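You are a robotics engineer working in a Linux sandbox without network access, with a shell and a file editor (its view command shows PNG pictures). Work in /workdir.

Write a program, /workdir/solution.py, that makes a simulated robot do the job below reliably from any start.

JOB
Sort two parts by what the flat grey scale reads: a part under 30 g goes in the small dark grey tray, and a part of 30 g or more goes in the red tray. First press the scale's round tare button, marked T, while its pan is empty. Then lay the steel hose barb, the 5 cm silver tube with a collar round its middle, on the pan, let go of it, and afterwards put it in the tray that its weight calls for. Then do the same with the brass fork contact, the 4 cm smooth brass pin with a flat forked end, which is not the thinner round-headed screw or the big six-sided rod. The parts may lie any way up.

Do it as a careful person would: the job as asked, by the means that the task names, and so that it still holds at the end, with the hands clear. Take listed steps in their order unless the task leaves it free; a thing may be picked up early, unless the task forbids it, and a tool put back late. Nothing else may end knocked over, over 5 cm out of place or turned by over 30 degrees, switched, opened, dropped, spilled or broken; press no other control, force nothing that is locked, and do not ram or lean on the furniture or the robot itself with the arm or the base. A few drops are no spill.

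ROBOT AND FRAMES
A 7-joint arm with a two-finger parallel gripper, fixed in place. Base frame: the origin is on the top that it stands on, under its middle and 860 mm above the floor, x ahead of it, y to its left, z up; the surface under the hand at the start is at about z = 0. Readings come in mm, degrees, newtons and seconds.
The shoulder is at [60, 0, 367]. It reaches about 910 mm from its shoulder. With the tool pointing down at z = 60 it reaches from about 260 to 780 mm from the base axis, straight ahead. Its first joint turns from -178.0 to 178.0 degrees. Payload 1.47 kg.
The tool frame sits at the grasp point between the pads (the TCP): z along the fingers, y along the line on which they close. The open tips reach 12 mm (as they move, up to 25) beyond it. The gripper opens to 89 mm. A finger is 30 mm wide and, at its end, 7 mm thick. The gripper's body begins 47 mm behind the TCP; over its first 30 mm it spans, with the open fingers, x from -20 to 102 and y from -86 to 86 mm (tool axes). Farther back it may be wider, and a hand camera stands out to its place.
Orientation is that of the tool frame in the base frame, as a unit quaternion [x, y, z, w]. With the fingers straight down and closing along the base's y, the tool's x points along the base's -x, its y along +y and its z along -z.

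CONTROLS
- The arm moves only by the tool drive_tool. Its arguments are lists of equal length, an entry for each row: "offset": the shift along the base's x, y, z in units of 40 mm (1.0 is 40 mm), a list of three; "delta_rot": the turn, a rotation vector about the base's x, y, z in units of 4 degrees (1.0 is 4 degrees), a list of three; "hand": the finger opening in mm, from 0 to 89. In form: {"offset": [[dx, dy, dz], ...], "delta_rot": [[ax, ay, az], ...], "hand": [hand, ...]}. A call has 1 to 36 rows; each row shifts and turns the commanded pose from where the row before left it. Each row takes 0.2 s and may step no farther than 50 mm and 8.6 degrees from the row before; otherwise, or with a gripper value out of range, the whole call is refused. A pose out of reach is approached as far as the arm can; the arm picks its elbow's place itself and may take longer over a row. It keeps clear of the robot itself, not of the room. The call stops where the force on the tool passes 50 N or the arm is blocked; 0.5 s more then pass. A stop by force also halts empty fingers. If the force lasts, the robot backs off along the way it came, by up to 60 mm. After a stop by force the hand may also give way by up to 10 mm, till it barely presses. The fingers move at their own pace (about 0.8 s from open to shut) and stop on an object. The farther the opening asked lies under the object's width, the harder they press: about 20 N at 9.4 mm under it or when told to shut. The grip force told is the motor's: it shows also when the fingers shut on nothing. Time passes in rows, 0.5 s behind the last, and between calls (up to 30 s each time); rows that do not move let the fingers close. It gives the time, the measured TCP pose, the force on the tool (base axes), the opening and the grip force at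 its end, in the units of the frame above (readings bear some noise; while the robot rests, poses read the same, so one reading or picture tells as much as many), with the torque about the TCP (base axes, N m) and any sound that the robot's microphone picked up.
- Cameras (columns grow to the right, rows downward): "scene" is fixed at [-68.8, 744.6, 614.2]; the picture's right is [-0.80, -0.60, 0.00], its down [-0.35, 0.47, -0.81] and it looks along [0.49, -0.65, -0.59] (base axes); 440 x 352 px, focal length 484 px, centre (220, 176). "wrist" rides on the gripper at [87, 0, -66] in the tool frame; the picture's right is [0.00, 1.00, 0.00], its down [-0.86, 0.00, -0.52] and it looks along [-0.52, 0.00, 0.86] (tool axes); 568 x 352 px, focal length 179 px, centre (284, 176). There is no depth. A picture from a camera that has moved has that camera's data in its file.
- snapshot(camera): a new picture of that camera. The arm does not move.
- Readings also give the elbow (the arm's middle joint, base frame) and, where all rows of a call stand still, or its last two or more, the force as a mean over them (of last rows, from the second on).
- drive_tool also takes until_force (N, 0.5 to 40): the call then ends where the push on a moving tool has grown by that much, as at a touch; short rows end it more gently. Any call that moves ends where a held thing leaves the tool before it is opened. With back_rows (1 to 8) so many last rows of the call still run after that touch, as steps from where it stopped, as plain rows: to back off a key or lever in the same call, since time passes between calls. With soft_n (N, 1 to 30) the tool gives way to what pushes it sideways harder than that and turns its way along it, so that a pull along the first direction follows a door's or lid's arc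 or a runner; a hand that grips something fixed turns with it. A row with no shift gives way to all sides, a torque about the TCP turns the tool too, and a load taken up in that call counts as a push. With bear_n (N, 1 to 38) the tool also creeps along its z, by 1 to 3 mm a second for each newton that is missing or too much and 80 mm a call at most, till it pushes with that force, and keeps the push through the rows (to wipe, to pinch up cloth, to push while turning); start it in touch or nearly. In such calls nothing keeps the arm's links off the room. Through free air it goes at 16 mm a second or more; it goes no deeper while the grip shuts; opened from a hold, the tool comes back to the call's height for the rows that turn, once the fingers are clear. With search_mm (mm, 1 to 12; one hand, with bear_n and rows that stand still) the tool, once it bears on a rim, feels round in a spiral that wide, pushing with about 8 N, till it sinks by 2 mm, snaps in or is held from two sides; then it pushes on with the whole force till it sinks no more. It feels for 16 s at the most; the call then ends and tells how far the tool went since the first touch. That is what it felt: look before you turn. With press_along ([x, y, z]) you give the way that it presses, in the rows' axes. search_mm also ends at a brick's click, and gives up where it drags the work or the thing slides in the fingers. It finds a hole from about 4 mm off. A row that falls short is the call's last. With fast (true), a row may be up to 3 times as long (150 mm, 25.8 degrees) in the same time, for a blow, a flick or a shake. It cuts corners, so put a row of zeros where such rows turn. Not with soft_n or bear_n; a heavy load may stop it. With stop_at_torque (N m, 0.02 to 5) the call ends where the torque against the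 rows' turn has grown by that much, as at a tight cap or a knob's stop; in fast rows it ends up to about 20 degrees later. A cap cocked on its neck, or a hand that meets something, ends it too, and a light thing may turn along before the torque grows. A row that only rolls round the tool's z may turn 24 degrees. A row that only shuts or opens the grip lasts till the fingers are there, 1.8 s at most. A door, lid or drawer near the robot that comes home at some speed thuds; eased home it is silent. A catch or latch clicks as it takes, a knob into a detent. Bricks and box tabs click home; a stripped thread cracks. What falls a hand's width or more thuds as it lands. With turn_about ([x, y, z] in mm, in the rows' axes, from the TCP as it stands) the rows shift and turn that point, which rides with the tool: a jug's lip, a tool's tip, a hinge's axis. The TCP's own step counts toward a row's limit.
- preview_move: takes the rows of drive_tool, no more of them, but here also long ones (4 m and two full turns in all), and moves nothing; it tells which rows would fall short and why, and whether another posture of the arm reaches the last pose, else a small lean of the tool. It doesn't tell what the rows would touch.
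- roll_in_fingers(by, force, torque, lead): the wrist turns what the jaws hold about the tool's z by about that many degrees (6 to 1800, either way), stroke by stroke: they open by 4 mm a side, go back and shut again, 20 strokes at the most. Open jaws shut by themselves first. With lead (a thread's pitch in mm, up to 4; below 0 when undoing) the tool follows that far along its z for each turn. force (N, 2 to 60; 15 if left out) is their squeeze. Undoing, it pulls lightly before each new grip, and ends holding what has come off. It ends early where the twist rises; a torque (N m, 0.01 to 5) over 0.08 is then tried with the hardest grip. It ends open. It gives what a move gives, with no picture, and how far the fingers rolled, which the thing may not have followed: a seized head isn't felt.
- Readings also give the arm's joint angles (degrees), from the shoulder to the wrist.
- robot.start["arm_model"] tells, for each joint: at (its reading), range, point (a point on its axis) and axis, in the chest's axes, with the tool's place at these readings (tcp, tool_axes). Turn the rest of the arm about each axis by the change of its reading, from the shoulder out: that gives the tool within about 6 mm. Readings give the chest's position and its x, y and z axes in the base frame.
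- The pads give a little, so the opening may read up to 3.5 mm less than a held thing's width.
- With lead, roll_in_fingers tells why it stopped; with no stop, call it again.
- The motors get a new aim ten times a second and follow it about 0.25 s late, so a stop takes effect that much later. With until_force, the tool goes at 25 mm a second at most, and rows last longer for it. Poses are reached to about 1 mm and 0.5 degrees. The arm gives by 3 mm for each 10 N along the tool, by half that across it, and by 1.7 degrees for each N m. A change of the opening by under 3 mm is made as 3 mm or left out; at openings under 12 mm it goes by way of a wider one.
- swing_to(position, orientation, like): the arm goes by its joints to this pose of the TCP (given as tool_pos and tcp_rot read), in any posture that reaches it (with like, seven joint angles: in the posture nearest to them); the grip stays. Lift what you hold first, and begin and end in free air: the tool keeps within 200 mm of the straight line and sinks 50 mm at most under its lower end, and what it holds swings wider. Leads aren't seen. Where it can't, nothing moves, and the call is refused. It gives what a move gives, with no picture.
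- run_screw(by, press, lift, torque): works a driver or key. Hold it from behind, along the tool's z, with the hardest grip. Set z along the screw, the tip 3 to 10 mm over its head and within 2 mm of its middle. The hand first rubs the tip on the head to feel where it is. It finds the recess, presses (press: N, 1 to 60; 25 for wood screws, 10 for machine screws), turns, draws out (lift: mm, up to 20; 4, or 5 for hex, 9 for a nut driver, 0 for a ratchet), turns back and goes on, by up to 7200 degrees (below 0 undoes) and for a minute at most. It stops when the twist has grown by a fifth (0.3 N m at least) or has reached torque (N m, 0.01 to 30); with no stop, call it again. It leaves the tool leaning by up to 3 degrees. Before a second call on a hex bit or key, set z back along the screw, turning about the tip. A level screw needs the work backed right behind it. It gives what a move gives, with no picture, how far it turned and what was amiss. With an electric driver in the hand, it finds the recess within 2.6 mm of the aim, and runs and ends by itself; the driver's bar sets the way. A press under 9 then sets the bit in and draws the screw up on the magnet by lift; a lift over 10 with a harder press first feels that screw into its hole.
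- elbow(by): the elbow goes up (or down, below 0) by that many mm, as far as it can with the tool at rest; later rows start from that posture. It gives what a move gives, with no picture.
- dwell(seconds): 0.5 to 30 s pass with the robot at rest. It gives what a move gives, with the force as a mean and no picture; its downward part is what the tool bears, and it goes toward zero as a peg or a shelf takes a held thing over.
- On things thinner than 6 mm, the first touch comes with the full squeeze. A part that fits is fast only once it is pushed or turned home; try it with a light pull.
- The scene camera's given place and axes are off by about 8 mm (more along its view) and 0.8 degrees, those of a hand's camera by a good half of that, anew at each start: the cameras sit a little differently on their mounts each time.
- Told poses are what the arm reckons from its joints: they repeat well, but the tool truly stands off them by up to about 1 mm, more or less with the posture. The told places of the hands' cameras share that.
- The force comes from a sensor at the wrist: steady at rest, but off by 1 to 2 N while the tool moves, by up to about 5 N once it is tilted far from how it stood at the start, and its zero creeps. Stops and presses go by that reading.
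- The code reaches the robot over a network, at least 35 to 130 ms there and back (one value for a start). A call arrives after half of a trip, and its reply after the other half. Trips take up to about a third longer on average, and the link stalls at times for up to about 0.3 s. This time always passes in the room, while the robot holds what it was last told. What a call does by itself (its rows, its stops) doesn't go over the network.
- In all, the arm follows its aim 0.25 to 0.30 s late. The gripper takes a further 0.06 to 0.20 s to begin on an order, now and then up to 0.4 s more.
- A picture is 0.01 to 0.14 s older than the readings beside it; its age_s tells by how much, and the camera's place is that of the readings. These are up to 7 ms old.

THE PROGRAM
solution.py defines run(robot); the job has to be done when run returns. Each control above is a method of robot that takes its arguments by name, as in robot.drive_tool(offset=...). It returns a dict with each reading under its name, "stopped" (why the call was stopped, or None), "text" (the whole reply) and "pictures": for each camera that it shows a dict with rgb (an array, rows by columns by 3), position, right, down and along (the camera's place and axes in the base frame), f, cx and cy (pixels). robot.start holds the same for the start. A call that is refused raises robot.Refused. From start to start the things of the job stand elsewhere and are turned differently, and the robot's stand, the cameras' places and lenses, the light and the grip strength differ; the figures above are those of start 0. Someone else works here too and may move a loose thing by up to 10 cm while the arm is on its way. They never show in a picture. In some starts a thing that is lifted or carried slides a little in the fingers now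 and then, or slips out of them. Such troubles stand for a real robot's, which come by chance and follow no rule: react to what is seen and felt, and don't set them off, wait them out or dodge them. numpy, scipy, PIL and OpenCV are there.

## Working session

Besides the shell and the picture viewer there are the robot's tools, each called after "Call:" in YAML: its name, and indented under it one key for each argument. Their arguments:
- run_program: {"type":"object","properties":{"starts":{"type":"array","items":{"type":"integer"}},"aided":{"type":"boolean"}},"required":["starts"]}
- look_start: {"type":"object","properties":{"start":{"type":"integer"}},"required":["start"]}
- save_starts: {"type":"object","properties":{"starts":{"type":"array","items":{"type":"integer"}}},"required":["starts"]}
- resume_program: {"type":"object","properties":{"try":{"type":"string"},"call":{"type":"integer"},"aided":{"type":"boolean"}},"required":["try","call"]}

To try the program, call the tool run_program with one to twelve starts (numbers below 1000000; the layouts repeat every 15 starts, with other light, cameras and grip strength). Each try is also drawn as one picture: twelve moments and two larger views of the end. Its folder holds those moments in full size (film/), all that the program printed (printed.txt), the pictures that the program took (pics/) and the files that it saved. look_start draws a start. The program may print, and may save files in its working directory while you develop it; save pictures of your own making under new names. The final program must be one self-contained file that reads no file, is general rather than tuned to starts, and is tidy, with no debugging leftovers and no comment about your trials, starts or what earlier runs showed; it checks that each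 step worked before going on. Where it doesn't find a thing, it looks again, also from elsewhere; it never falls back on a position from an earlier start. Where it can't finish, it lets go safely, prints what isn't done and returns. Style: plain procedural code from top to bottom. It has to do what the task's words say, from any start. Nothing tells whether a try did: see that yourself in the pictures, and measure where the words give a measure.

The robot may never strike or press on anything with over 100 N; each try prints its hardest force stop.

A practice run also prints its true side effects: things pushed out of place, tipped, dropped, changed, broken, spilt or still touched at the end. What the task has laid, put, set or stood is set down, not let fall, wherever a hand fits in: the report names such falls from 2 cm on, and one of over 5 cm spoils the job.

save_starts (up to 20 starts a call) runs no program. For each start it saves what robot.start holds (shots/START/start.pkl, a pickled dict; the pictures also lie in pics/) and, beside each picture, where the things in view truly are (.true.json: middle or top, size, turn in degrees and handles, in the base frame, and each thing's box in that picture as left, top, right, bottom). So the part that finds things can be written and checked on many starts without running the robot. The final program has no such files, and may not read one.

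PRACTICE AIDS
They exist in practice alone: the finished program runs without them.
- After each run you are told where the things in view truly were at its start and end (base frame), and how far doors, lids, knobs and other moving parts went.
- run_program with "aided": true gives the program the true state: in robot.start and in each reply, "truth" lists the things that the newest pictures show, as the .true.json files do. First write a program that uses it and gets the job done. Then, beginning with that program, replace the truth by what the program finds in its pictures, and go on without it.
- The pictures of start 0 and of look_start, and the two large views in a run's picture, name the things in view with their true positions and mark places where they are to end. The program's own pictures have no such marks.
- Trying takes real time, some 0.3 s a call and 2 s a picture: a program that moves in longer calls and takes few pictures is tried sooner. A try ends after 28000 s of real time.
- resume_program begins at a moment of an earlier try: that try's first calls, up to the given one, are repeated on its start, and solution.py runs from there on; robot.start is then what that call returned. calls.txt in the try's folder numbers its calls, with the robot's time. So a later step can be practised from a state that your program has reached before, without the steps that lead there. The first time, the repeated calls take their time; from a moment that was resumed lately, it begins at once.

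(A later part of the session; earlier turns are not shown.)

Call:
run_program:
  starts: [1,2,3,5]

```text
start 1: the program ran to its end; ended at 253 s after 177 calls; force stops 0; side effects: none; picture: runs/012_start1/film.png
truly, at the start (base frame, mm): parts scale tare button middle [310.0, 446.0, 19.0], slid to -0.0 (shut 0.0, open 2.0); steel hose barb middle [322.0, 251.0, 9.0], turned -135.0 degrees; parts scale pan top [423.0, 412.0, 18.0], turned -135.0 degrees; count tray top [358.0, 132.0, 4.0], turned -37.0 degrees; brass fork contact middle [587.0, 361.0, 6.0], turned -135.0 degrees; reject tray top [638.0, 141.0, 4.0], turned -38.0 degrees; heat dial of the dryer middle [427.0, 1.0, 155.0], turned to -90.0 degrees (shut -90.0, open 90.0); parts dryer middle [540.0, -66.0, 103.0], turned -135.0 degrees; power switch of the dryer middle [532.0, 97.0, 150.0], turned to 9.0 degrees (shut 9.0, open -9.0); start key of the dryer middle [386.0, -54.0, 152.0], slid to -0.0 (shut 0.0, open 2.0); drawer of the parts dryer middle [479.0, -6.0, 59.0], slid to 0.0 (shut 0.0, open 160.0); red tray for rejects middle [638.0, 141.0, 11.0], turned -38.0 degrees; grey counting tray middle [358.0, 132.0, 9.0], turned -37.0 degrees; parts dryer plug middle [840.0, -62.0, 170.0], turned -135.0 degrees; parts dryer cord middle [794.0, -55.0, 39.0]; lever of the compression tester middle [819.0, 110.0, 335.0], turned to -0.0 degrees (shut 0.0, open 110.0)
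truly, at the end (base frame, mm): parts scale tare button middle [310.0, 446.0, 19.0], slid to -0.0 (shut 0.0, open 2.0); steel hose barb middle [356.0, 136.0, 13.0], turned 80.0 degrees; parts scale pan top [423.0, 412.0, 18.0], turned -135.0 degrees; count tray top [359.0, 132.0, 4.0], turned -37.0 degrees; brass fork contact middle [630.0, 141.0, 10.0], turned 128.0 degrees; reject tray top [638.0, 141.0, 4.0], turned -38.0 degrees; power switch of the dryer middle [532.0, 97.0, 150.0], turned to 9.0 degrees (shut 9.0, open -9.0); parts scale middle [410.0, 424.0, 9.0], turned -135.0 degrees; grey counting tray middle [359.0, 132.0, 9.0], turned -37.0 degrees; heat dial of the dryer middle [427.0, 1.0, 155.0], turned to -90.0 degrees (shut -90.0, open 90.0); vice jaw middle [148.0, 347.0, 70.0], slid to 0.0 (shut 0.0, open 80.0); start key of the dryer middle [386.0, -54.0, 152.0], slid to -0.0 (shut 0.0, open 2.0); drawer of the parts dryer middle [479.0, -6.0, 59.0], slid to 0.0 (shut 0.0, open 160.0); zero key of the tester middle [770.0, 228.0, 217.0], slid to -0.0 (shut 0.0, open 2.0); red tray for rejects middle [638.0, 141.0, 11.0], turned -38.0 degrees; pen middle [684.0, 342.0, 5.0], turned -131.0 degrees
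truly, parts that move: parts scale tare button slides from 0 (shut) to 2 (open) mm: -0 at the start, -0 to 1.4 on the way, -0 at the end; heat dial of the dryer turns from -90 (shut) to 90 (open) degrees: -90 at the start, -90 to -90 on the way, -90 at the end; power switch of the dryer turns from 9 (shut) to -9 (open) degrees: 9 at the start, 9 to 9 on the way, 9 at the end; start key of the dryer slides from 0 (shut) to 2 (open) mm: -0 at the start, -0 to -0 on the way, -0 at the end; drawer of the parts dryer slides from 0 (shut) to 160 (open) mm: 0 at the start, 0 to 0 on the way, 0 at the end; lever of the compression tester turns from 0 (shut) to 110 (open) degrees: -0 at the start, -0 to -0 on the way, -0 at the end; zero key of the tester slides from 0 (shut) to 2 (open) mm: -0 at the start, -0 to -0 on the way, -0 at the end; ram of the tester slides from 0 (shut) to 76 (open) mm: -0 at the start, -0 to -0 on the way, -0 at the end
Trying again: the hose barb doesn't show where it was.
The hose barb weighs 25 g.
The hose barb lies in the grey tray.
The fork contact weighs 36 g.
The fork contact lies in the red tray.
time 252.9 pictures 39

start 2: the program ran to its end; ended at 235 s after 174 calls; force stops 0; side effects: none; picture: runs/012_start2/film.png
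truly, at the start (base frame, mm): parts scale tare button middle [310.0, 446.0, 19.0], slid to -0.0 (shut 0.0, open 2.0); steel hose barb middle [322.0, 251.0, 9.0], turned -135.0 degrees; parts scale pan top [423.0, 412.0, 18.0], turned -135.0 degrees; count tray top [309.0, 91.0, 4.0], turned 133.0 degrees; brass fork contact middle [587.0, 361.0, 6.0], turned -135.0 degrees; reject tray top [501.0, 252.0, 4.0], turned -54.0 degrees; power switch of the dryer middle [532.0, 97.0, 150.0], turned to 9.0 degrees (shut 9.0, open -9.0); heat dial of the dryer middle [427.0, 1.0, 155.0], turned to -90.0 degrees (shut -90.0, open 90.0); start key of the dryer middle [386.0, -54.0, 152.0], slid to -0.0 (shut 0.0, open 2.0); drawer of the parts dryer middle [479.0, -6.0, 59.0], slid to 0.0 (shut 0.0, open 160.0); parts dryer middle [540.0, -66.0, 103.0], turned -135.0 degrees; red tray for rejects middle [501.0, 252.0, 11.0], turned -54.0 degrees; grey counting tray middle [309.0, 91.0, 9.0], turned 133.0 degrees; zero key of the tester middle [770.0, 228.0, 217.0], slid to -0.0 (shut 0.0, open 2.0); ram of the tester middle [810.0, 195.0, 238.0], slid to -0.0 (shut 0.0, open 76.0); lever of the compression tester middle [819.0, 110.0, 335.0], turned to -0.0 degrees (shut 0.0, open 110.0)
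truly, at the end (base frame, mm): parts scale tare button middle [310.0, 446.0, 19.0], slid to -0.0 (shut 0.0, open 2.0); steel hose barb middle [312.0, 87.0, 13.0], turned -47.0 degrees; parts scale pan top [423.0, 412.0, 18.0], turned -135.0 degrees; count tray top [309.0, 91.0, 4.0], turned 133.0 degrees; brass fork contact middle [495.0, 260.0, 10.0], turned -115.0 degrees; reject tray top [501.0, 252.0, 4.0], turned -54.0 degrees; parts scale middle [410.0, 424.0, 9.0], turned -135.0 degrees; red tray for rejects middle [501.0, 252.0, 11.0], turned -54.0 degrees; power switch of the dryer middle [532.0, 97.0, 150.0], turned to 9.0 degrees (shut 9.0, open -9.0); threaded nickel sleeve middle [535.0, 240.0, 12.0], turned -34.0 degrees; vice jaw middle [148.0, 347.0, 70.0], slid to 0.0 (shut 0.0, open 80.0); heat dial of the dryer middle [427.0, 1.0, 155.0], turned to -90.0 degrees (shut -90.0, open 90.0); grey counting tray middle [309.0, 91.0, 9.0], turned 133.0 degrees; vice screw bar middle [95.0, 400.0, 46.0], turned to 0.0 degrees (shut 0.0, open 200.0); start key of the dryer middle [386.0, -54.0, 152.0], slid to -0.0 (shut 0.0, open 2.0); drawer of the parts dryer middle [479.0, -6.0, 59.0], slid to 0.0 (shut 0.0, open 160.0)
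truly, parts that move: parts scale tare button slides from 0 (shut) to 2 (open) mm: -0 at the start, -0 to 1.4 on the way, -0 at the end; power switch of the dryer turns from 9 (shut) to -9 (open) degrees: 9 at the start, 9 to 9 on the way, 9 at the end; heat dial of the dryer turns from -90 (shut) to 90 (open) degrees: -90 at the start, -90 to -90 on the way, -90 at the end; start key of the dryer slides from 0 (shut) to 2 (open) mm: -0 at the start, -0 to -0 on the way, -0 at the end; drawer of the parts dryer slides from 0 (shut) to 160 (open) mm: 0 at the start, 0 to 0 on the way, 0 at the end; zero key of the tester slides from 0 (shut) to 2 (open) mm: -0 at the start, -0 to -0 on the way, -0 at the end; ram of the tester slides from 0 (shut) to 76 (open) mm: -0 at the start, -0 to -0 on the way, -0 at the end; lever of the compression tester turns from 0 (shut) to 110 (open) degrees: -0 at the start, -0 to -0 on the way, -0 at the end
The hose barb weighs 25 g.
The hose barb lies in the grey tray.
Trying again: the fork contact doesn't show where it was.
The fork contact weighs 36 g.
The fork contact lies in the red tray.
time 235.3 pictures 39

start 3: the program ran to its end; ended at 249 s after 183 calls; force stops 0; side effects: none; picture: runs/012_start3/film.png
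truly, at the start (base frame, mm): parts scale tare button middle [346.0, 482.0, 19.0], slid to -0.0 (shut 0.0, open 2.0); steel hose barb middle [357.0, 286.0, 9.0], turned -135.0 degrees; parts scale pan top [458.0, 447.0, 18.0], turned -135.0 degrees; count tray top [618.0, 205.0, 4.0], turned 135.0 degrees; brass fork contact middle [622.0, 396.0, 6.0], turned -135.0 degrees; reject tray top [429.0, 197.0, 4.0], turned -24.0 degrees; heat dial of the dryer middle [462.0, 37.0, 155.0], turned to -90.0 degrees (shut -90.0, open 90.0); parts dryer middle [576.0, -31.0, 103.0], turned -135.0 degrees; start key of the dryer middle [422.0, -19.0, 152.0], slid to -0.0 (shut 0.0, open 2.0); power switch of the dryer middle [567.0, 133.0, 150.0], turned to 9.0 degrees (shut 9.0, open -9.0); drawer of the parts dryer middle [515.0, 30.0, 59.0], slid to 0.0 (shut 0.0, open 160.0); threaded nickel sleeve middle [465.0, 203.0, 12.0], turned -4.0 degrees; grey counting tray middle [618.0, 205.0, 9.0], turned 135.0 degrees; red tray for rejects middle [429.0, 197.0, 11.0], turned -24.0 degrees; parts dryer plug middle [875.0, -27.0, 170.0], turned -135.0 degrees; parts dryer cord middle [829.0, -20.0, 39.0]
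truly, at the end (base frame, mm): parts scale tare button middle [346.0, 482.0, 19.0], slid to -0.0 (shut 0.0, open 2.0); steel hose barb middle [610.0, 213.0, 13.0], turned 152.0 degrees; parts scale pan top [458.0, 447.0, 18.0], turned -135.0 degrees; count tray top [618.0, 205.0, 4.0], turned 135.0 degrees; brass fork contact middle [416.0, 198.0, 11.0], turned -24.0 degrees; reject tray top [429.0, 197.0, 4.0], turned -24.0 degrees; power switch of the dryer middle [567.0, 133.0, 150.0], turned to 9.0 degrees (shut 9.0, open -9.0); vice jaw middle [184.0, 382.0, 70.0], slid to 0.0 (shut 0.0, open 80.0); red tray for rejects middle [429.0, 197.0, 11.0], turned -24.0 degrees; threaded nickel sleeve middle [465.0, 203.0, 12.0], turned -4.0 degrees; parts scale middle [445.0, 460.0, 9.0], turned -135.0 degrees; heat dial of the dryer middle [462.0, 37.0, 155.0], turned to -90.0 degrees (shut -90.0, open 90.0); vice screw bar middle [131.0, 435.0, 46.0], turned to 0.0 degrees (shut 0.0, open 200.0); start key of the dryer middle [422.0, -19.0, 152.0], slid to -0.0 (shut 0.0, open 2.0); grey counting tray middle [618.0, 205.0, 9.0], turned 135.0 degrees; drawer of the parts dryer middle [515.0, 30.0, 59.0], slid to 0.0 (shut 0.0, open 160.0)
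truly, parts that move: parts scale tare button slides from 0 (shut) to 2 (open) mm: -0 at the start, -0 to 1.4 on the way, -0 at the end; heat dial of the dryer turns from -90 (shut) to 90 (open) degrees: -90 at the start, -90 to -90 on the way, -90 at the end; start key of the dryer slides from 0 (shut) to 2 (open) mm: -0 at the start, -0 to -0 on the way, -0 at the end; power switch of the dryer turns from 9 (shut) to -9 (open) degrees: 9 at the start, 9 to 9 on the way, 9 at the end; drawer of the parts dryer slides from 0 (shut) to 160 (open) mm: 0 at the start, 0 to 0 on the way, 0 at the end; lever of the compression tester turns from 0 (shut) to 110 (open) degrees: -0 at the start, -0 to -0 on the way, -0 at the end; zero key of the tester slides from 0 (shut) to 2 (open) mm: -0 at the start, -0 to -0 on the way, -0 at the end; ram of the tester slides from 0 (shut) to 76 (open) mm: -0 at the start, -0 to -0 on the way, -0 at the end
The hose barb weighs 25 g.
The hose barb lies in the grey tray.
Trying again: the fork contact slipped out of the fingers.
The fork contact weighs 36 g.
The fork contact lies in the red tray.
time 248.5 pictures 39

start 5: the program ran to its end; ended at 254 s after 193 calls; force stops 0; side effects: none; picture: runs/012_start5/film.png
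truly, at the start (base frame, mm): parts scale tare button middle [310.0, 446.0, 19.0], slid to -0.0 (shut 0.0, open 2.0); steel hose barb middle [322.0, 251.0, 9.0], turned -135.0 degrees; parts scale pan top [423.0, 412.0, 18.0], turned -135.0 degrees; count tray top [436.0, 128.0, 4.0], turned -159.0 degrees; brass fork contact middle [587.0, 361.0, 6.0], turned -135.0 degrees; reject tray top [598.0, 204.0, 4.0], turned -103.0 degrees; power switch of the dryer middle [532.0, 97.0, 150.0], turned to 9.0 degrees (shut 9.0, open -9.0); heat dial of the dryer middle [427.0, 1.0, 155.0], turned to -90.0 degrees (shut -90.0, open 90.0); parts dryer middle [540.0, -66.0, 103.0], turned -135.0 degrees; drawer of the parts dryer middle [479.0, -6.0, 59.0], slid to 0.0 (shut 0.0, open 160.0); grey counting tray middle [436.0, 128.0, 9.0], turned -159.0 degrees; threaded nickel sleeve middle [610.0, 171.0, 12.0], turned -83.0 degrees; red tray for rejects middle [598.0, 204.0, 11.0], turned -103.0 degrees; zero key of the tester middle [770.0, 228.0, 217.0], slid to -0.0 (shut 0.0, open 2.0); ram of the tester middle [810.0, 194.0, 238.0], slid to -0.0 (shut 0.0, open 76.0); bottom second small parts cabinet drawer middle [688.0, -110.0, 419.0], slid to 0.0 (shut 0.0, open 125.0)
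truly, at the end (base frame, mm): parts scale tare button middle [310.0, 446.0, 19.0], slid to -0.0 (shut 0.0, open 2.0); steel hose barb middle [441.0, 131.0, 13.0], turned 18.0 degrees; parts scale pan top [423.0, 412.0, 18.0], turned -135.0 degrees; count tray top [436.0, 128.0, 4.0], turned -159.0 degrees; brass fork contact middle [599.0, 216.0, 10.0], turned 164.0 degrees; reject tray top [598.0, 204.0, 4.0], turned -103.0 degrees; power switch of the dryer middle [532.0, 97.0, 150.0], turned to 9.0 degrees (shut 9.0, open -9.0); parts scale middle [410.0, 424.0, 9.0], turned -135.0 degrees; grey counting tray middle [436.0, 128.0, 9.0], turned -159.0 degrees; heat dial of the dryer middle [427.0, 1.0, 155.0], turned to -90.0 degrees (shut -90.0, open 90.0); vice jaw middle [148.0, 347.0, 70.0], slid to 0.0 (shut 0.0, open 80.0); red tray for rejects middle [598.0, 204.0, 11.0], turned -103.0 degrees; threaded nickel sleeve middle [610.0, 171.0, 12.0], turned -83.0 degrees; start key of the dryer middle [386.0, -54.0, 152.0], slid to -0.0 (shut 0.0, open 2.0); drawer of the parts dryer middle [479.0, -6.0, 59.0], slid to 0.0 (shut 0.0, open 160.0); zero key of the tester middle [770.0, 228.0, 217.0], slid to -0.0 (shut 0.0, open 2.0)
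truly, parts that move: parts scale tare button slides from 0 (shut) to 2 (open) mm: -0 at the start, -0 to 1.4 on the way, -0 at the end; power switch of the dryer turns from 9 (shut) to -9 (open) degrees: 9 at the start, 9 to 9 on the way, 9 at the end; heat dial of the dryer turns from -90 (shut) to 90 (open) degrees: -90 at the start, -90 to -90 on the way, -90 at the end; drawer of the parts dryer slides from 0 (shut) to 160 (open) mm: 0 at the start, 0 to 0 on the way, 0 at the end; zero key of the tester slides from 0 (shut) to 2 (open) mm: -0 at the start, -0 to -0 on the way, -0 at the end; ram of the tester slides from 0 (shut) to 76 (open) mm: -0 at the start, -0 to -0 on the way, -0 at the end; bottom second small parts cabinet drawer slides from 0 (shut) to 125 (open) mm: 0 at the start, 0 to 0 on the way, 0 at the end; bottom left small parts cabinet drawer slides from 0 (shut) to 125 (open) mm: 0 at the start, 0 to 0 on the way, 0 at the end
The hose barb weighs 25 g.
Trying again: the hose barb slipped out of the fingers.
The hose barb lies in the grey tray.
The fork contact weighs 36 g.
Trying again: the red tray doesn't show where it was.
The fork contact lies in the red tray.
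time 254.4 pictures 41
```

```bash
cd /workdir; for s in 3 5; do echo == $s; python3 my/tr.py 012_start$s | tail -n +7; done; grep -h -i "STOP" runs/012_start[35]/trace.txt | grep -v "force on the tool changed" | cut -c1-330
```

```text
== 3
 FIND_PART fork contact 0.70 621.5 396.4 46 bench 
 >419,433,304,45; >419,433,190,45; #13 FIND_BOX scale 0.76 443.9 460. 315 
 FIND_PART hose barb 0.01 506.6 402.3 45 scale 
 FIND_PART fork contact -0.02 498.6 399.3 164 scale 
 >344,482,190,45; >344,482,68,45; >344,482,52,45 g4; >344,482,39,45 g4 =z43.0 F1.9 STOP 'heard: click'; >343,481,110,45; >432,472,110,135; #14 READ_DISPLAY 0 
 >389,515,111,135; #15 READ_DISPLAY 0 
 >389,515,130,135; >390,252,130,135; #16 FIND_PART hose barb 0.80 357.5 285.4 44 bench 
 PLAN_GRIP hose barb ((357.5, 285.3, 26.6 , 44. ), 40, 18) 
 >358,285,131,44; >358,285,77,44; #17 FIND_PART hose barb 0.74 354.5 283.4 45 bench 
 >358,285,27,44 c20 g4 =z25.9 F0.0; (z25.9 w17.9 F0.0) >358,285,68,44 c20; >457,447,68,45; #18 FIND_BOX scale 0.73 447.2 460. 314 
 >457,447,52,45 g4; >457,447,40,45 g2 =z43.8 F0.1 STOP; (z43.7 w30.1 F0.0) >457,447,88,45; >456,447,130,45; >423,414,130,45; #19 FIND_PART hose barb 0.80 455.9 447. 47 scale 
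 >432,472,130,135; >432,472,110,135; #20 READ_DISPLAY 25 
 >389,515,110,135; #21 READ_DISPLAY 25 
 PRINT The hose barb weighs 25 g.
 PLAN_GRIP hose barb ((455.8, 447.0, 44.6 , 47. ), 40, 18) 
 >456,447,110,47; >456,447,95,47; #22 FIND_PART hose barb 0.76 456.9 447. 45 scale 
 >456,447,45,47 g4 =z45.3 F0.3; (z45.2 w17.9 F0.1) >456,447,68,47; >560,290,68,9; >565,234,68,-30 c13; #23 FIND_BOX grey tray 0.88 617.2 205. 136 
 PLAN_PLACE grey tray 611.4 210.5 31.2 46. 
 >638,272,68,8 c13; >612,211,68,46 c14; #24 FIND_BOX grey tray 0.57 617.2 205. 134 
 >612,211,39,46 c11 g4 =z39.1 F-0.2; >612,211,27,46 c10 g2 =z33.5 F-0.3 STOP; >612,211,27,46 c11 g3 =z31.4 F1.0 STOP; (z31.7 w29.6 F0.1) >612,211,88,46 c10; >612,210,170,46 c14; >545,270,170,8; >577,230,170,-30; #25 FIND_PART hose barb 0.59 609.2 212. 52 grey tray 
 PRINT The hose barb lies in the grey tray.
 >580,420,169,-30; >580,420,130,-30; #26 FIND_PART fork contact 0.79 621.5 395.4 45 bench 
 PLAN_GRIP fork contact ((621.5, 395.3, 26.5 , 45. ), 34, 12) 
 >622,395,130,45; >622,395,76,45; #27 FIND_PART fork contact 0.75 621.5 394.4 44 bench 
 >622,395,26,45 g4 =z25.1 F0.2; (z26.4 w13.1 F0.3) >622,395,68,45; >457,447,68,45 STOP; PRINT Trying again: the fork contact slipped out of the fingers.
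 >529,424,130,45; >495,390,130,45; #28 FIND_PART fork contact 0.79 577.9 387.9 58 bench 
 >611,369,130,150; #29 FIND_PART fork contact 0.83 577.9 388.9 57 bench 
 PLAN_GRIP fork contact ((577.9 , 388.9 , 26.5, 57. ), 34, 12) 
 >578,389,130,57; >578,389,76,57; #30 FIND_PART fork contact 0.76 577.9 387.9 51 bench 
 >578,389,26,57 g4 =z27.2 F0.2; (z27.3 w12.5 F0.2) >578,389,68,57; >457,447,68,45; #31 FIND_BOX scale 0.75 447.2 460. 314 
 >457,447,53,45 g4; >457,447,41,45 g2 =z45.4 F0.4 STOP; (z45.3 w24.0 F0.0) >457,447,88,45; >456,447,130,45; >423,414,130,45; #32 FIND_PART fork contact 0.60 458.9 446. 44 scale 
 >432,472,130,135; >432,472,110,135; #33 READ_DISPLAY 36 
 >389,515,110,135; #34 READ_DISPLAY 36 
 PRINT The fork contact weighs 36 g.
 PLAN_GRIP fork contact ((458.8, 446.0, 44.5 , 44. ), 34, 12) 
 >459,446,110,44; >459,446,94,44; #35 FIND_PART fork contact 0.64 458.9 448. 40 scale 
 >459,446,44,44 g4 =z43.0 F0.1; (z44.4 w12.0 F0.4) >459,446,68,44; >388,152,68,45; #36 FIND_BOX red tray 0.89 428.9 196.7 156 
 PLAN_PLACE red tray 416.2 197.9 30.4 66. 
 >416,198,69,66; #37 FIND_BOX red tray 0.85 427.2 195. 155 
 >416,198,38,66 g4 =z38.7 F-0.1; >416,198,26,66 g2 =z30.4 F0.8 STOP; (z30.5 w24.0 F0.2) >416,198,88,66; >416,198,130,66; >392,156,130,60; #38 FIND_PART fork contact 0.79 413.9 195.7 68 red tray 
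 PRINT The fork contact lies in the red tray.
 >392,157,260,60; >386,318,260,40;
== 5
 FIND_PART fork contact 0.63 589.6 361.2 46 bench 
 >385,399,304,45; >385,399,190,45; #13 FIND_BOX scale 0.76 410.6 425.9 135 
 FIND_PART hose barb 0.47 343.8 487.6 53 scale 
 FIND_PART fork contact 0.04 346.8 465.6 37 scale 
 >510,404,190,45; >510,404,68,45; >510,404,52,45 g4; >510,404,39,45 g4 =z42.3 F0.6 STOP; >511,403,190,45; >385,401,190,45; #14 FIND_BOX scale 0.76 410.6 425.9 315 
 FIND_PART hose barb 0.05 471.3 364.2 45 scale 
 FIND_PART fork contact -0.02 466.3 366.2 168 scale 
 >311,448,190,45; >311,448,68,45; >311,448,52,45 g6; >311,448,39,45 g6 =z43.3 F2.2 STOP 'heard: click'; >310,447,110,45; >399,438,110,135; #15 READ_DISPLAY 0 
 >355,481,110,135; #16 READ_DISPLAY 0 
 >355,482,130,135; >358,217,130,135; #17 FIND_PART hose barb 0.79 323.6 251.2 45 bench 
 PLAN_GRIP hose barb ((323.5, 251.2, 26.6 , 45. ), 40, 18) 
 >324,251,129,45; >324,251,77,45; #18 FIND_PART hose barb 0.71 321.6 250.2 45 bench 
 >324,251,27,45 c19 g4 =z27.3 F0.3; (z27.4 w17.9 F0.5) >324,251,68,45 c19; >423,413,68,45; #19 FIND_BOX scale 0.71 413.9 425.9 314 
 >423,413,53,45 g4; >423,413,41,45 g2 =z45.7 F0.7 STOP; (z45.6 w30.1 F0.2) >423,413,88,45; >423,414,130,45; >390,379,130,45; #20 FIND_PART hose barb 0.77 423.6 412.9 45 scale 
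 >399,438,130,135 J3=36; >399,438,110,135; #21 READ_DISPLAY 25 
 >355,481,110,135; #22 READ_DISPLAY 25 
 PRINT The hose barb weighs 25 g.
 PLAN_GRIP hose barb ((423.5, 412.9, 44.6 , 45. ), 40, 18) 
 >424,413,111,45; >424,413,95,45; #23 FIND_PART hose barb 0.74 424.6 413.9 45 scale 
 >424,413,45,45 g4 =z43.5 F0.4; (z43.5 w17.9 F0.5) >424,413,68,45; >381,112,68,15 STOP; PRINT Trying again: the hose barb slipped out of the fingers.
 >407,294,130,33; >365,270,130,30; #24 FIND_PART hose barb 0.71 382.8 186.9 84 bench 
 >410,160,130,135; #25 FIND_PART hose barb 0.80 383.8 190.9 90 bench 
 PLAN_GRIP hose barb ((383.8 , 190.9 , 26.6, 90. ), 40, 18) 
 >384,191,130,90; >384,191,77,90; #26 FIND_PART hose barb 0.74 383.8 194.9 87 bench 
 >384,191,27,90 g4 =z27.5 F0.2; (z27.6 w17.9 F0.2) >384,191,68,90; >381,112,68,15; #27 FIND_BOX grey tray 0.82 437.2 127.6 21 
 PLAN_PLACE grey tray 440.9 129.0 31.6 111. 
 >380,112,68,111; >441,129,68,111 c27; #28 FIND_BOX grey tray 0.64 437.2 127.6 21 
 >441,129,40,111 c27 g4 =z39.0 F0.0; >441,129,28,111 c27 g2 =z32.1 F0.1 STOP; (z32.1 w29.4 F0.0) >441,129,88,111 c27; >441,130,130,111; >400,105,130,70; >400,105,130,30 c29; #29 FIND_PART hose barb 0.77 443.2 130.6 110 grey tray 
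 PRINT The hose barb lies in the grey tray.
 >548,337,130,30; #30 FIND_PART fork contact 0.70 588.6 359.2 46 bench 
 PLAN_GRIP fork contact ((588.5, 359.2, 26.5 , 46. ), 34, 12) 
 >589,359,130,46; >589,359,76,46; #31 FIND_PART fork contact 0.70 589.6 361.2 48 bench 
 >589,359,26,46 g4 =z27.8 F0.2; (z27.9 w13.1 F0.2) >589,359,68,46; >423,413,68,45; #32 FIND_BOX scale 0.74 413.9 425.9 314 
 >423,413,54,45 g4; >423,413,42,45 g2 =z45.5 F0.0 STOP; (z45.5 w25.6 F0.3) >423,413,88,45; >423,413,130,45; >390,379,130,45; #33 FIND_PART fork contact 0.63 426.6 412.9 46 scale 
 >399,438,130,135 J3=41; >399,438,110,135 J3=39; #34 READ_DISPLAY 36 
 >355,481,110,135 J3=39; #35 READ_DISPLAY 36 
 PRINT The fork contact weighs 36 g.
 PLAN_GRIP fork contact ((426.5, 412.9, 44.5 , 46. ), 34, 12) 
 >427,413,110,46; >427,413,94,46; #36 FIND_PART fork contact 0.63 426.6 413.9 46 scale 
 >427,413,44,46 g4 =z44.8 F0.5; (z44.5 w13.1 F0.4) >427,413,68,46; >542,218,68,-15; #37 FIND_BOX red tray 0.81 598.9 204.2 77 
 PLAN_PLACE red tray 600.6 212.0 30.5 -43. 
 >601,212,68,-43; #38 FIND_BOX red tray 0.29 598.9 204.2 77 
 PRINT Trying again: the red tray doesnt show where it was.
 >556,247,68,-45; #39 FIND_BOX red tray 0.85 598.9 204.2 77 
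 PLAN_PLACE red tray 601.5 215.9 30.5 -13. 
 >602,216,68,-13; >602,216,38,-13 g4 =z38.0 F-0.2; >602,216,26,-13 g2 =z31.5 F0.7 STOP; (z31.4 w25.6 F0.2) >602,216,88,-13; >602,216,130,-13; >555,228,130,-15; #40 FIND_PART fork contact 0.67 598.9 216.2 168 red tray 
 PRINT The fork contact lies in the red tray.
 >556,228,260,-15; >401,299,260,37;
 168.8   at [528.9, 423.9, 68.1] yaw 45 w 0.0 F [0.2, 0.3, -0.1] E [277.9, 149.0, 504.0] J [32, 53, 13, 84, -15, 45, 6] STOP stopped in row 4: the held thing left the tool; the commanded pose is now the measured one 
 135.1   at [406.8, 293.9, 68.6] yaw 33 w 0.0 F [0.1, -0.1, 0.4] E [217.1, 90.9, 602.9] J [27, 28, 12, 131, -14, 22, 17] STOP stopped in row 6: the held thing left the tool; the commanded pose is now the measured one 
```

```bash
cd /workdir; for s in 1 2; do echo == $s; python3 my/tr.py 012_start$s | tail -n +11; done
```

```text
== 1
 >308,448,191,45; >308,448,68,45; >308,448,52,45 g4; >308,448,39,45 g4 =z44.2 F2.1 STOP 'heard: click'; >308,448,110,45; >396,438,110,135; #14 READ_DISPLAY 0 
 >353,481,110,135; #15 READ_DISPLAY 0 
 >352,481,130,135; >355,219,130,135; #16 FIND_PART hose barb 0.80 322.4 250.1 43 bench 
 PLAN_GRIP hose barb ((327.5 , 254.9, 26.6 , 43. ), 40, 18) 
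 >328,255,130,43; >328,255,77,43; #17 FIND_PART hose barb 0.12 335.4 315.1 18 bench 
 PRINT Trying again: the hose barb doesnt show where it was.
 >327,255,130,43; >289,216,130,45; #18 FIND_PART hose barb 0.70 240.4 194.1 24 bench 
 >273,175,130,150; #19 FIND_PART hose barb 0.77 244.4 195.1 24 bench 
 PLAN_GRIP hose barb ((244.4, 195.1, 26.6 , 24. ), 40, 18) 
 >244,195,130,24 J3=36; >244,195,77,24 c26; #20 FIND_PART hose barb 0.69 239.4 194.1 24 bench 
 >244,195,27,24 c5 g4 =z27.4 F0.0; (z27.3 w17.7 F0.1) >244,195,68,24 c6; >332,164,68,24 c21; >421,413,68,45; #21 FIND_BOX scale 0.78 411.4 425.8 314 
 >421,413,53,45 g4; >421,413,41,45 g2 =z45.6 F0.6 STOP; (z45.5 w29.7 F0.1) >421,413,88,45; >420,413,130,45; >387,379,130,45; #22 FIND_PART hose barb 0.76 420.1 411.8 43 scale 
 >396,438,130,135 J3=47; >396,438,110,135 J3=46; #23 READ_DISPLAY 25 
 >353,481,110,135 J3=45; #24 READ_DISPLAY 25 
 PRINT The hose barb weighs 25 g.
 PLAN_GRIP hose barb ((420.0, 411.8, 44.6 , 43. ), 40, 18) 
 >420,412,110,43; >420,412,95,43; #25 FIND_PART hose barb 0.73 420.1 410.8 43 scale 
 >420,412,45,43 g4 =z44.6 F0.2; (z44.5 w17.9 F0.3) >420,412,68,43; >317,90,68,45; #26 FIND_BOX grey tray 0.71 358.1 132.5 142 
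 PLAN_PLACE grey tray 354.9 134.9 30.5 142. 
 >355,135,68,142 J3=42; #27 FIND_BOX grey tray 0.48 358.1 132.5 144 
 >355,135,38,142 g4 =z38.1 F0.0; >355,135,26,142 g2 =z30.2 F0.7 STOP; (z30.1 w29.7 F0.1) >355,135,88,142 J3=53; >355,135,130,142 J3=102; >389,101,130,135 J3=67; #28 FIND_PART hose barb 0.63 352.1 137.5 146 grey tray 
 PRINT The hose barb lies in the grey tray.
 >620,328,130,135 J3=38; #29 FIND_PART fork contact 0.73 588.4 360.1 50 bench 
 PLAN_GRIP fork contact ((588.4, 360.1, 26.5 , 50. ), 34, 12) 
 >588,360,130,50; >588,360,76,50; #30 FIND_PART fork contact 0.74 585.4 360.1 42 bench 
 >588,360,26,50 g4 =z25.5 F0.9; (z26.0 w13.1 F0.7) >588,360,68,50; >421,413,68,45; #31 FIND_BOX scale 0.79 411.4 425.8 314 
 >421,413,52,45 g4; >421,413,40,45 g2 =z43.7 F0.9 STOP; (z43.7 w25.5 F0.6) >421,413,88,45; >421,413,130,45; >387,379,130,45; #32 FIND_PART fork contact 0.66 422.1 412.8 45 scale 
 >396,438,130,135 J3=42; >396,438,110,135 J3=41; #33 READ_DISPLAY 36 
 >353,481,110,135 J3=41; #34 READ_DISPLAY 36 
 PRINT The fork contact weighs 36 g.
 PLAN_GRIP fork contact ((422.0, 412.8, 44.5 , 45. ), 34, 12) 
 >422,413,110,45; >422,413,94,45; #35 FIND_PART fork contact 0.67 421.1 413.8 42 scale 
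 >422,413,44,45 g4 =z43.8 F0.1; (z44.2 w13.1 F1.4) >422,413,68,45; >614,203,68,-60; >608,193,68,-60 c21; #36 FIND_BOX red tray 0.85 638.1 140.8 143 
 PLAN_PLACE red tray 632.4 140.0 30.2 38. 
 >620,236,68,38 c20; >632,140,68,38 c20; #37 FIND_BOX red tray 0.83 636.4 139.1 142 
 >632,140,38,38 c17 g4 =z37.6 F0.2; >632,140,26,38 c16 g2 =z30.2 F0.4 STOP; (z30.1 w25.5 F0.0) >632,140,88,38 c17; >632,139,170,38 c21; >622,178,170,-18; >622,178,170,-75; #38 FIND_PART fork contact 0.61 628.1 142.8 40 red tray 
 PRINT The fork contact lies in the red tray.
 >622,178,260,-75; >411,284,260,35;
== 2
 >309,448,191,45; >309,448,68,45; >309,448,52,45 g4; >309,448,39,45 g4 =z43.4 F2.4 STOP 'heard: click'; >307,447,110,45; >397,437,110,135; #14 READ_DISPLAY 0 
 >353,481,110,135; #15 READ_DISPLAY 0 
 >353,481,130,135; >357,218,130,135; #16 FIND_PART hose barb 0.80 322. 250. 43 bench 
 PLAN_GRIP hose barb ((322.0, 250.0, 26.6 , 43. ), 40, 18) 
 >322,250,131,43; >322,250,77,43; #17 FIND_PART hose barb 0.72 320. 249. 45 bench 
 >322,250,27,43 c20 g4 =z27.5 F0.1; (z27.4 w18.1 F0.2) >322,250,68,43 c20; >421,413,68,45; #18 FIND_BOX scale 0.74 411.7 425.7 314 
 >421,413,53,45 g4; >421,413,41,45 g2 =z45.3 F0.4 STOP; (z45.2 w30.0 F0.1) >421,413,88,45; >421,413,130,45; >387,379,130,45; #19 FIND_PART hose barb 0.80 420.3 413.7 47 scale 
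 >397,437,130,135 J3=36; >397,437,110,135; #20 READ_DISPLAY 25 
 >353,481,110,135; #21 READ_DISPLAY 25 
 PRINT The hose barb weighs 25 g.
 PLAN_GRIP hose barb ((420.3 , 413.6, 44.6 , 47. ), 40, 18) 
 >420,414,110,47; >420,414,95,47; #22 FIND_PART hose barb 0.72 419.3 412.7 47 scale 
 >420,414,45,47 g4 =z45.0 F0.1; (z45.2 w18.1 F0.1) >420,414,68,47; >282,40,68,60; #23 FIND_BOX grey tray 0.68 308.3 90.7 133 
 PLAN_PLACE grey tray 311.0 87.7 31.2 133. 
 >311,88,68,133; #24 FIND_BOX grey tray 0.58 308.3 89. 132 
 >311,88,39,133 g4 =z39.3 F0.0; >311,88,27,133 g2 =z31.1 F1.3 STOP; (z31.1 w30.0 F-0.1) >311,88,88,133 J3=53; >310,89,130,133 J3=40; >335,46,130,120 J3=37; #25 FIND_PART hose barb 0.63 309.3 87.7 135 grey tray 
 PRINT The hose barb lies in the grey tray.
 >611,319,130,120; #26 FIND_PART fork contact 0.78 587. 360. 45 bench 
 PLAN_GRIP fork contact ((587.0, 360.0, 26.5 , 45. ), 34, 12) 
 >587,360,130,45; >587,360,76,45; #27 FIND_PART fork contact 0.25 651. 404. 40 bench 
 PRINT Trying again: the fork contact doesnt show where it was.
 >587,360,130,45; >553,326,130,45; #28 FIND_PART fork contact 0.38 654. 405. 46 bench 
 >614,333,130,135; #29 FIND_PART fork contact 0.80 660. 410. 46 bench 
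 PLAN_GRIP fork contact ((655.1, 404.9, 26.5 , 46. ), 34, 12) 
 >655,405,129,46 c25; >655,405,76,46 c25; #30 FIND_PART fork contact 0.80 659. 410. 42 bench 
 >655,405,26,46 c25 g4 =z27.1 F-0.4; (z27.2 w13.3 F-0.3) >655,405,68,46 c25; >609,409,68,46 c24; >421,413,68,45; #31 FIND_BOX scale 0.75 411.7 424. 314 
 >421,413,53,45 g4; >421,413,41,45 g2 =z45.3 F0.1 STOP; (z45.2 w25.5 F-0.2) >421,413,88,45; >421,412,130,45; >387,379,130,45; #32 FIND_PART fork contact 0.66 429.3 418.7 48 scale 
 >397,437,130,135; >397,437,110,135; #33 READ_DISPLAY 36 
 >353,481,110,135; #34 READ_DISPLAY 36 
 PRINT The fork contact weighs 36 g.
 PLAN_GRIP fork contact ((429.3 , 418.6, 44.5 , 48. ), 34, 12) 
 >429,419,110,48; >429,419,94,48; #35 FIND_PART fork contact 0.72 428.3 419.7 42 scale 
 >429,419,44,48 g4 =z44.9 F-0.2; (z44.7 w13.3 F-0.4) >429,419,68,48; >459,208,68,45; #36 FIND_BOX red tray 0.87 500. 252.4 126 
 PLAN_PLACE red tray 495.3 258.8 30.7 66. 
 >495,259,68,66; #37 FIND_BOX red tray 0.73 498.3 252.4 125 
 >495,259,39,66 g4 =z38.5 F-0.6; >495,259,27,66 g2 =z30.8 F-0.2 STOP; (z30.8 w25.5 F-0.5) >495,259,88,66; >496,259,130,66; >471,217,130,60; #38 FIND_PART fork contact 0.74 493. 258.4 67 red tray 
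 PRINT The fork contact lies in the red tray.
 >472,217,260,60; >385,319,260,40;
```

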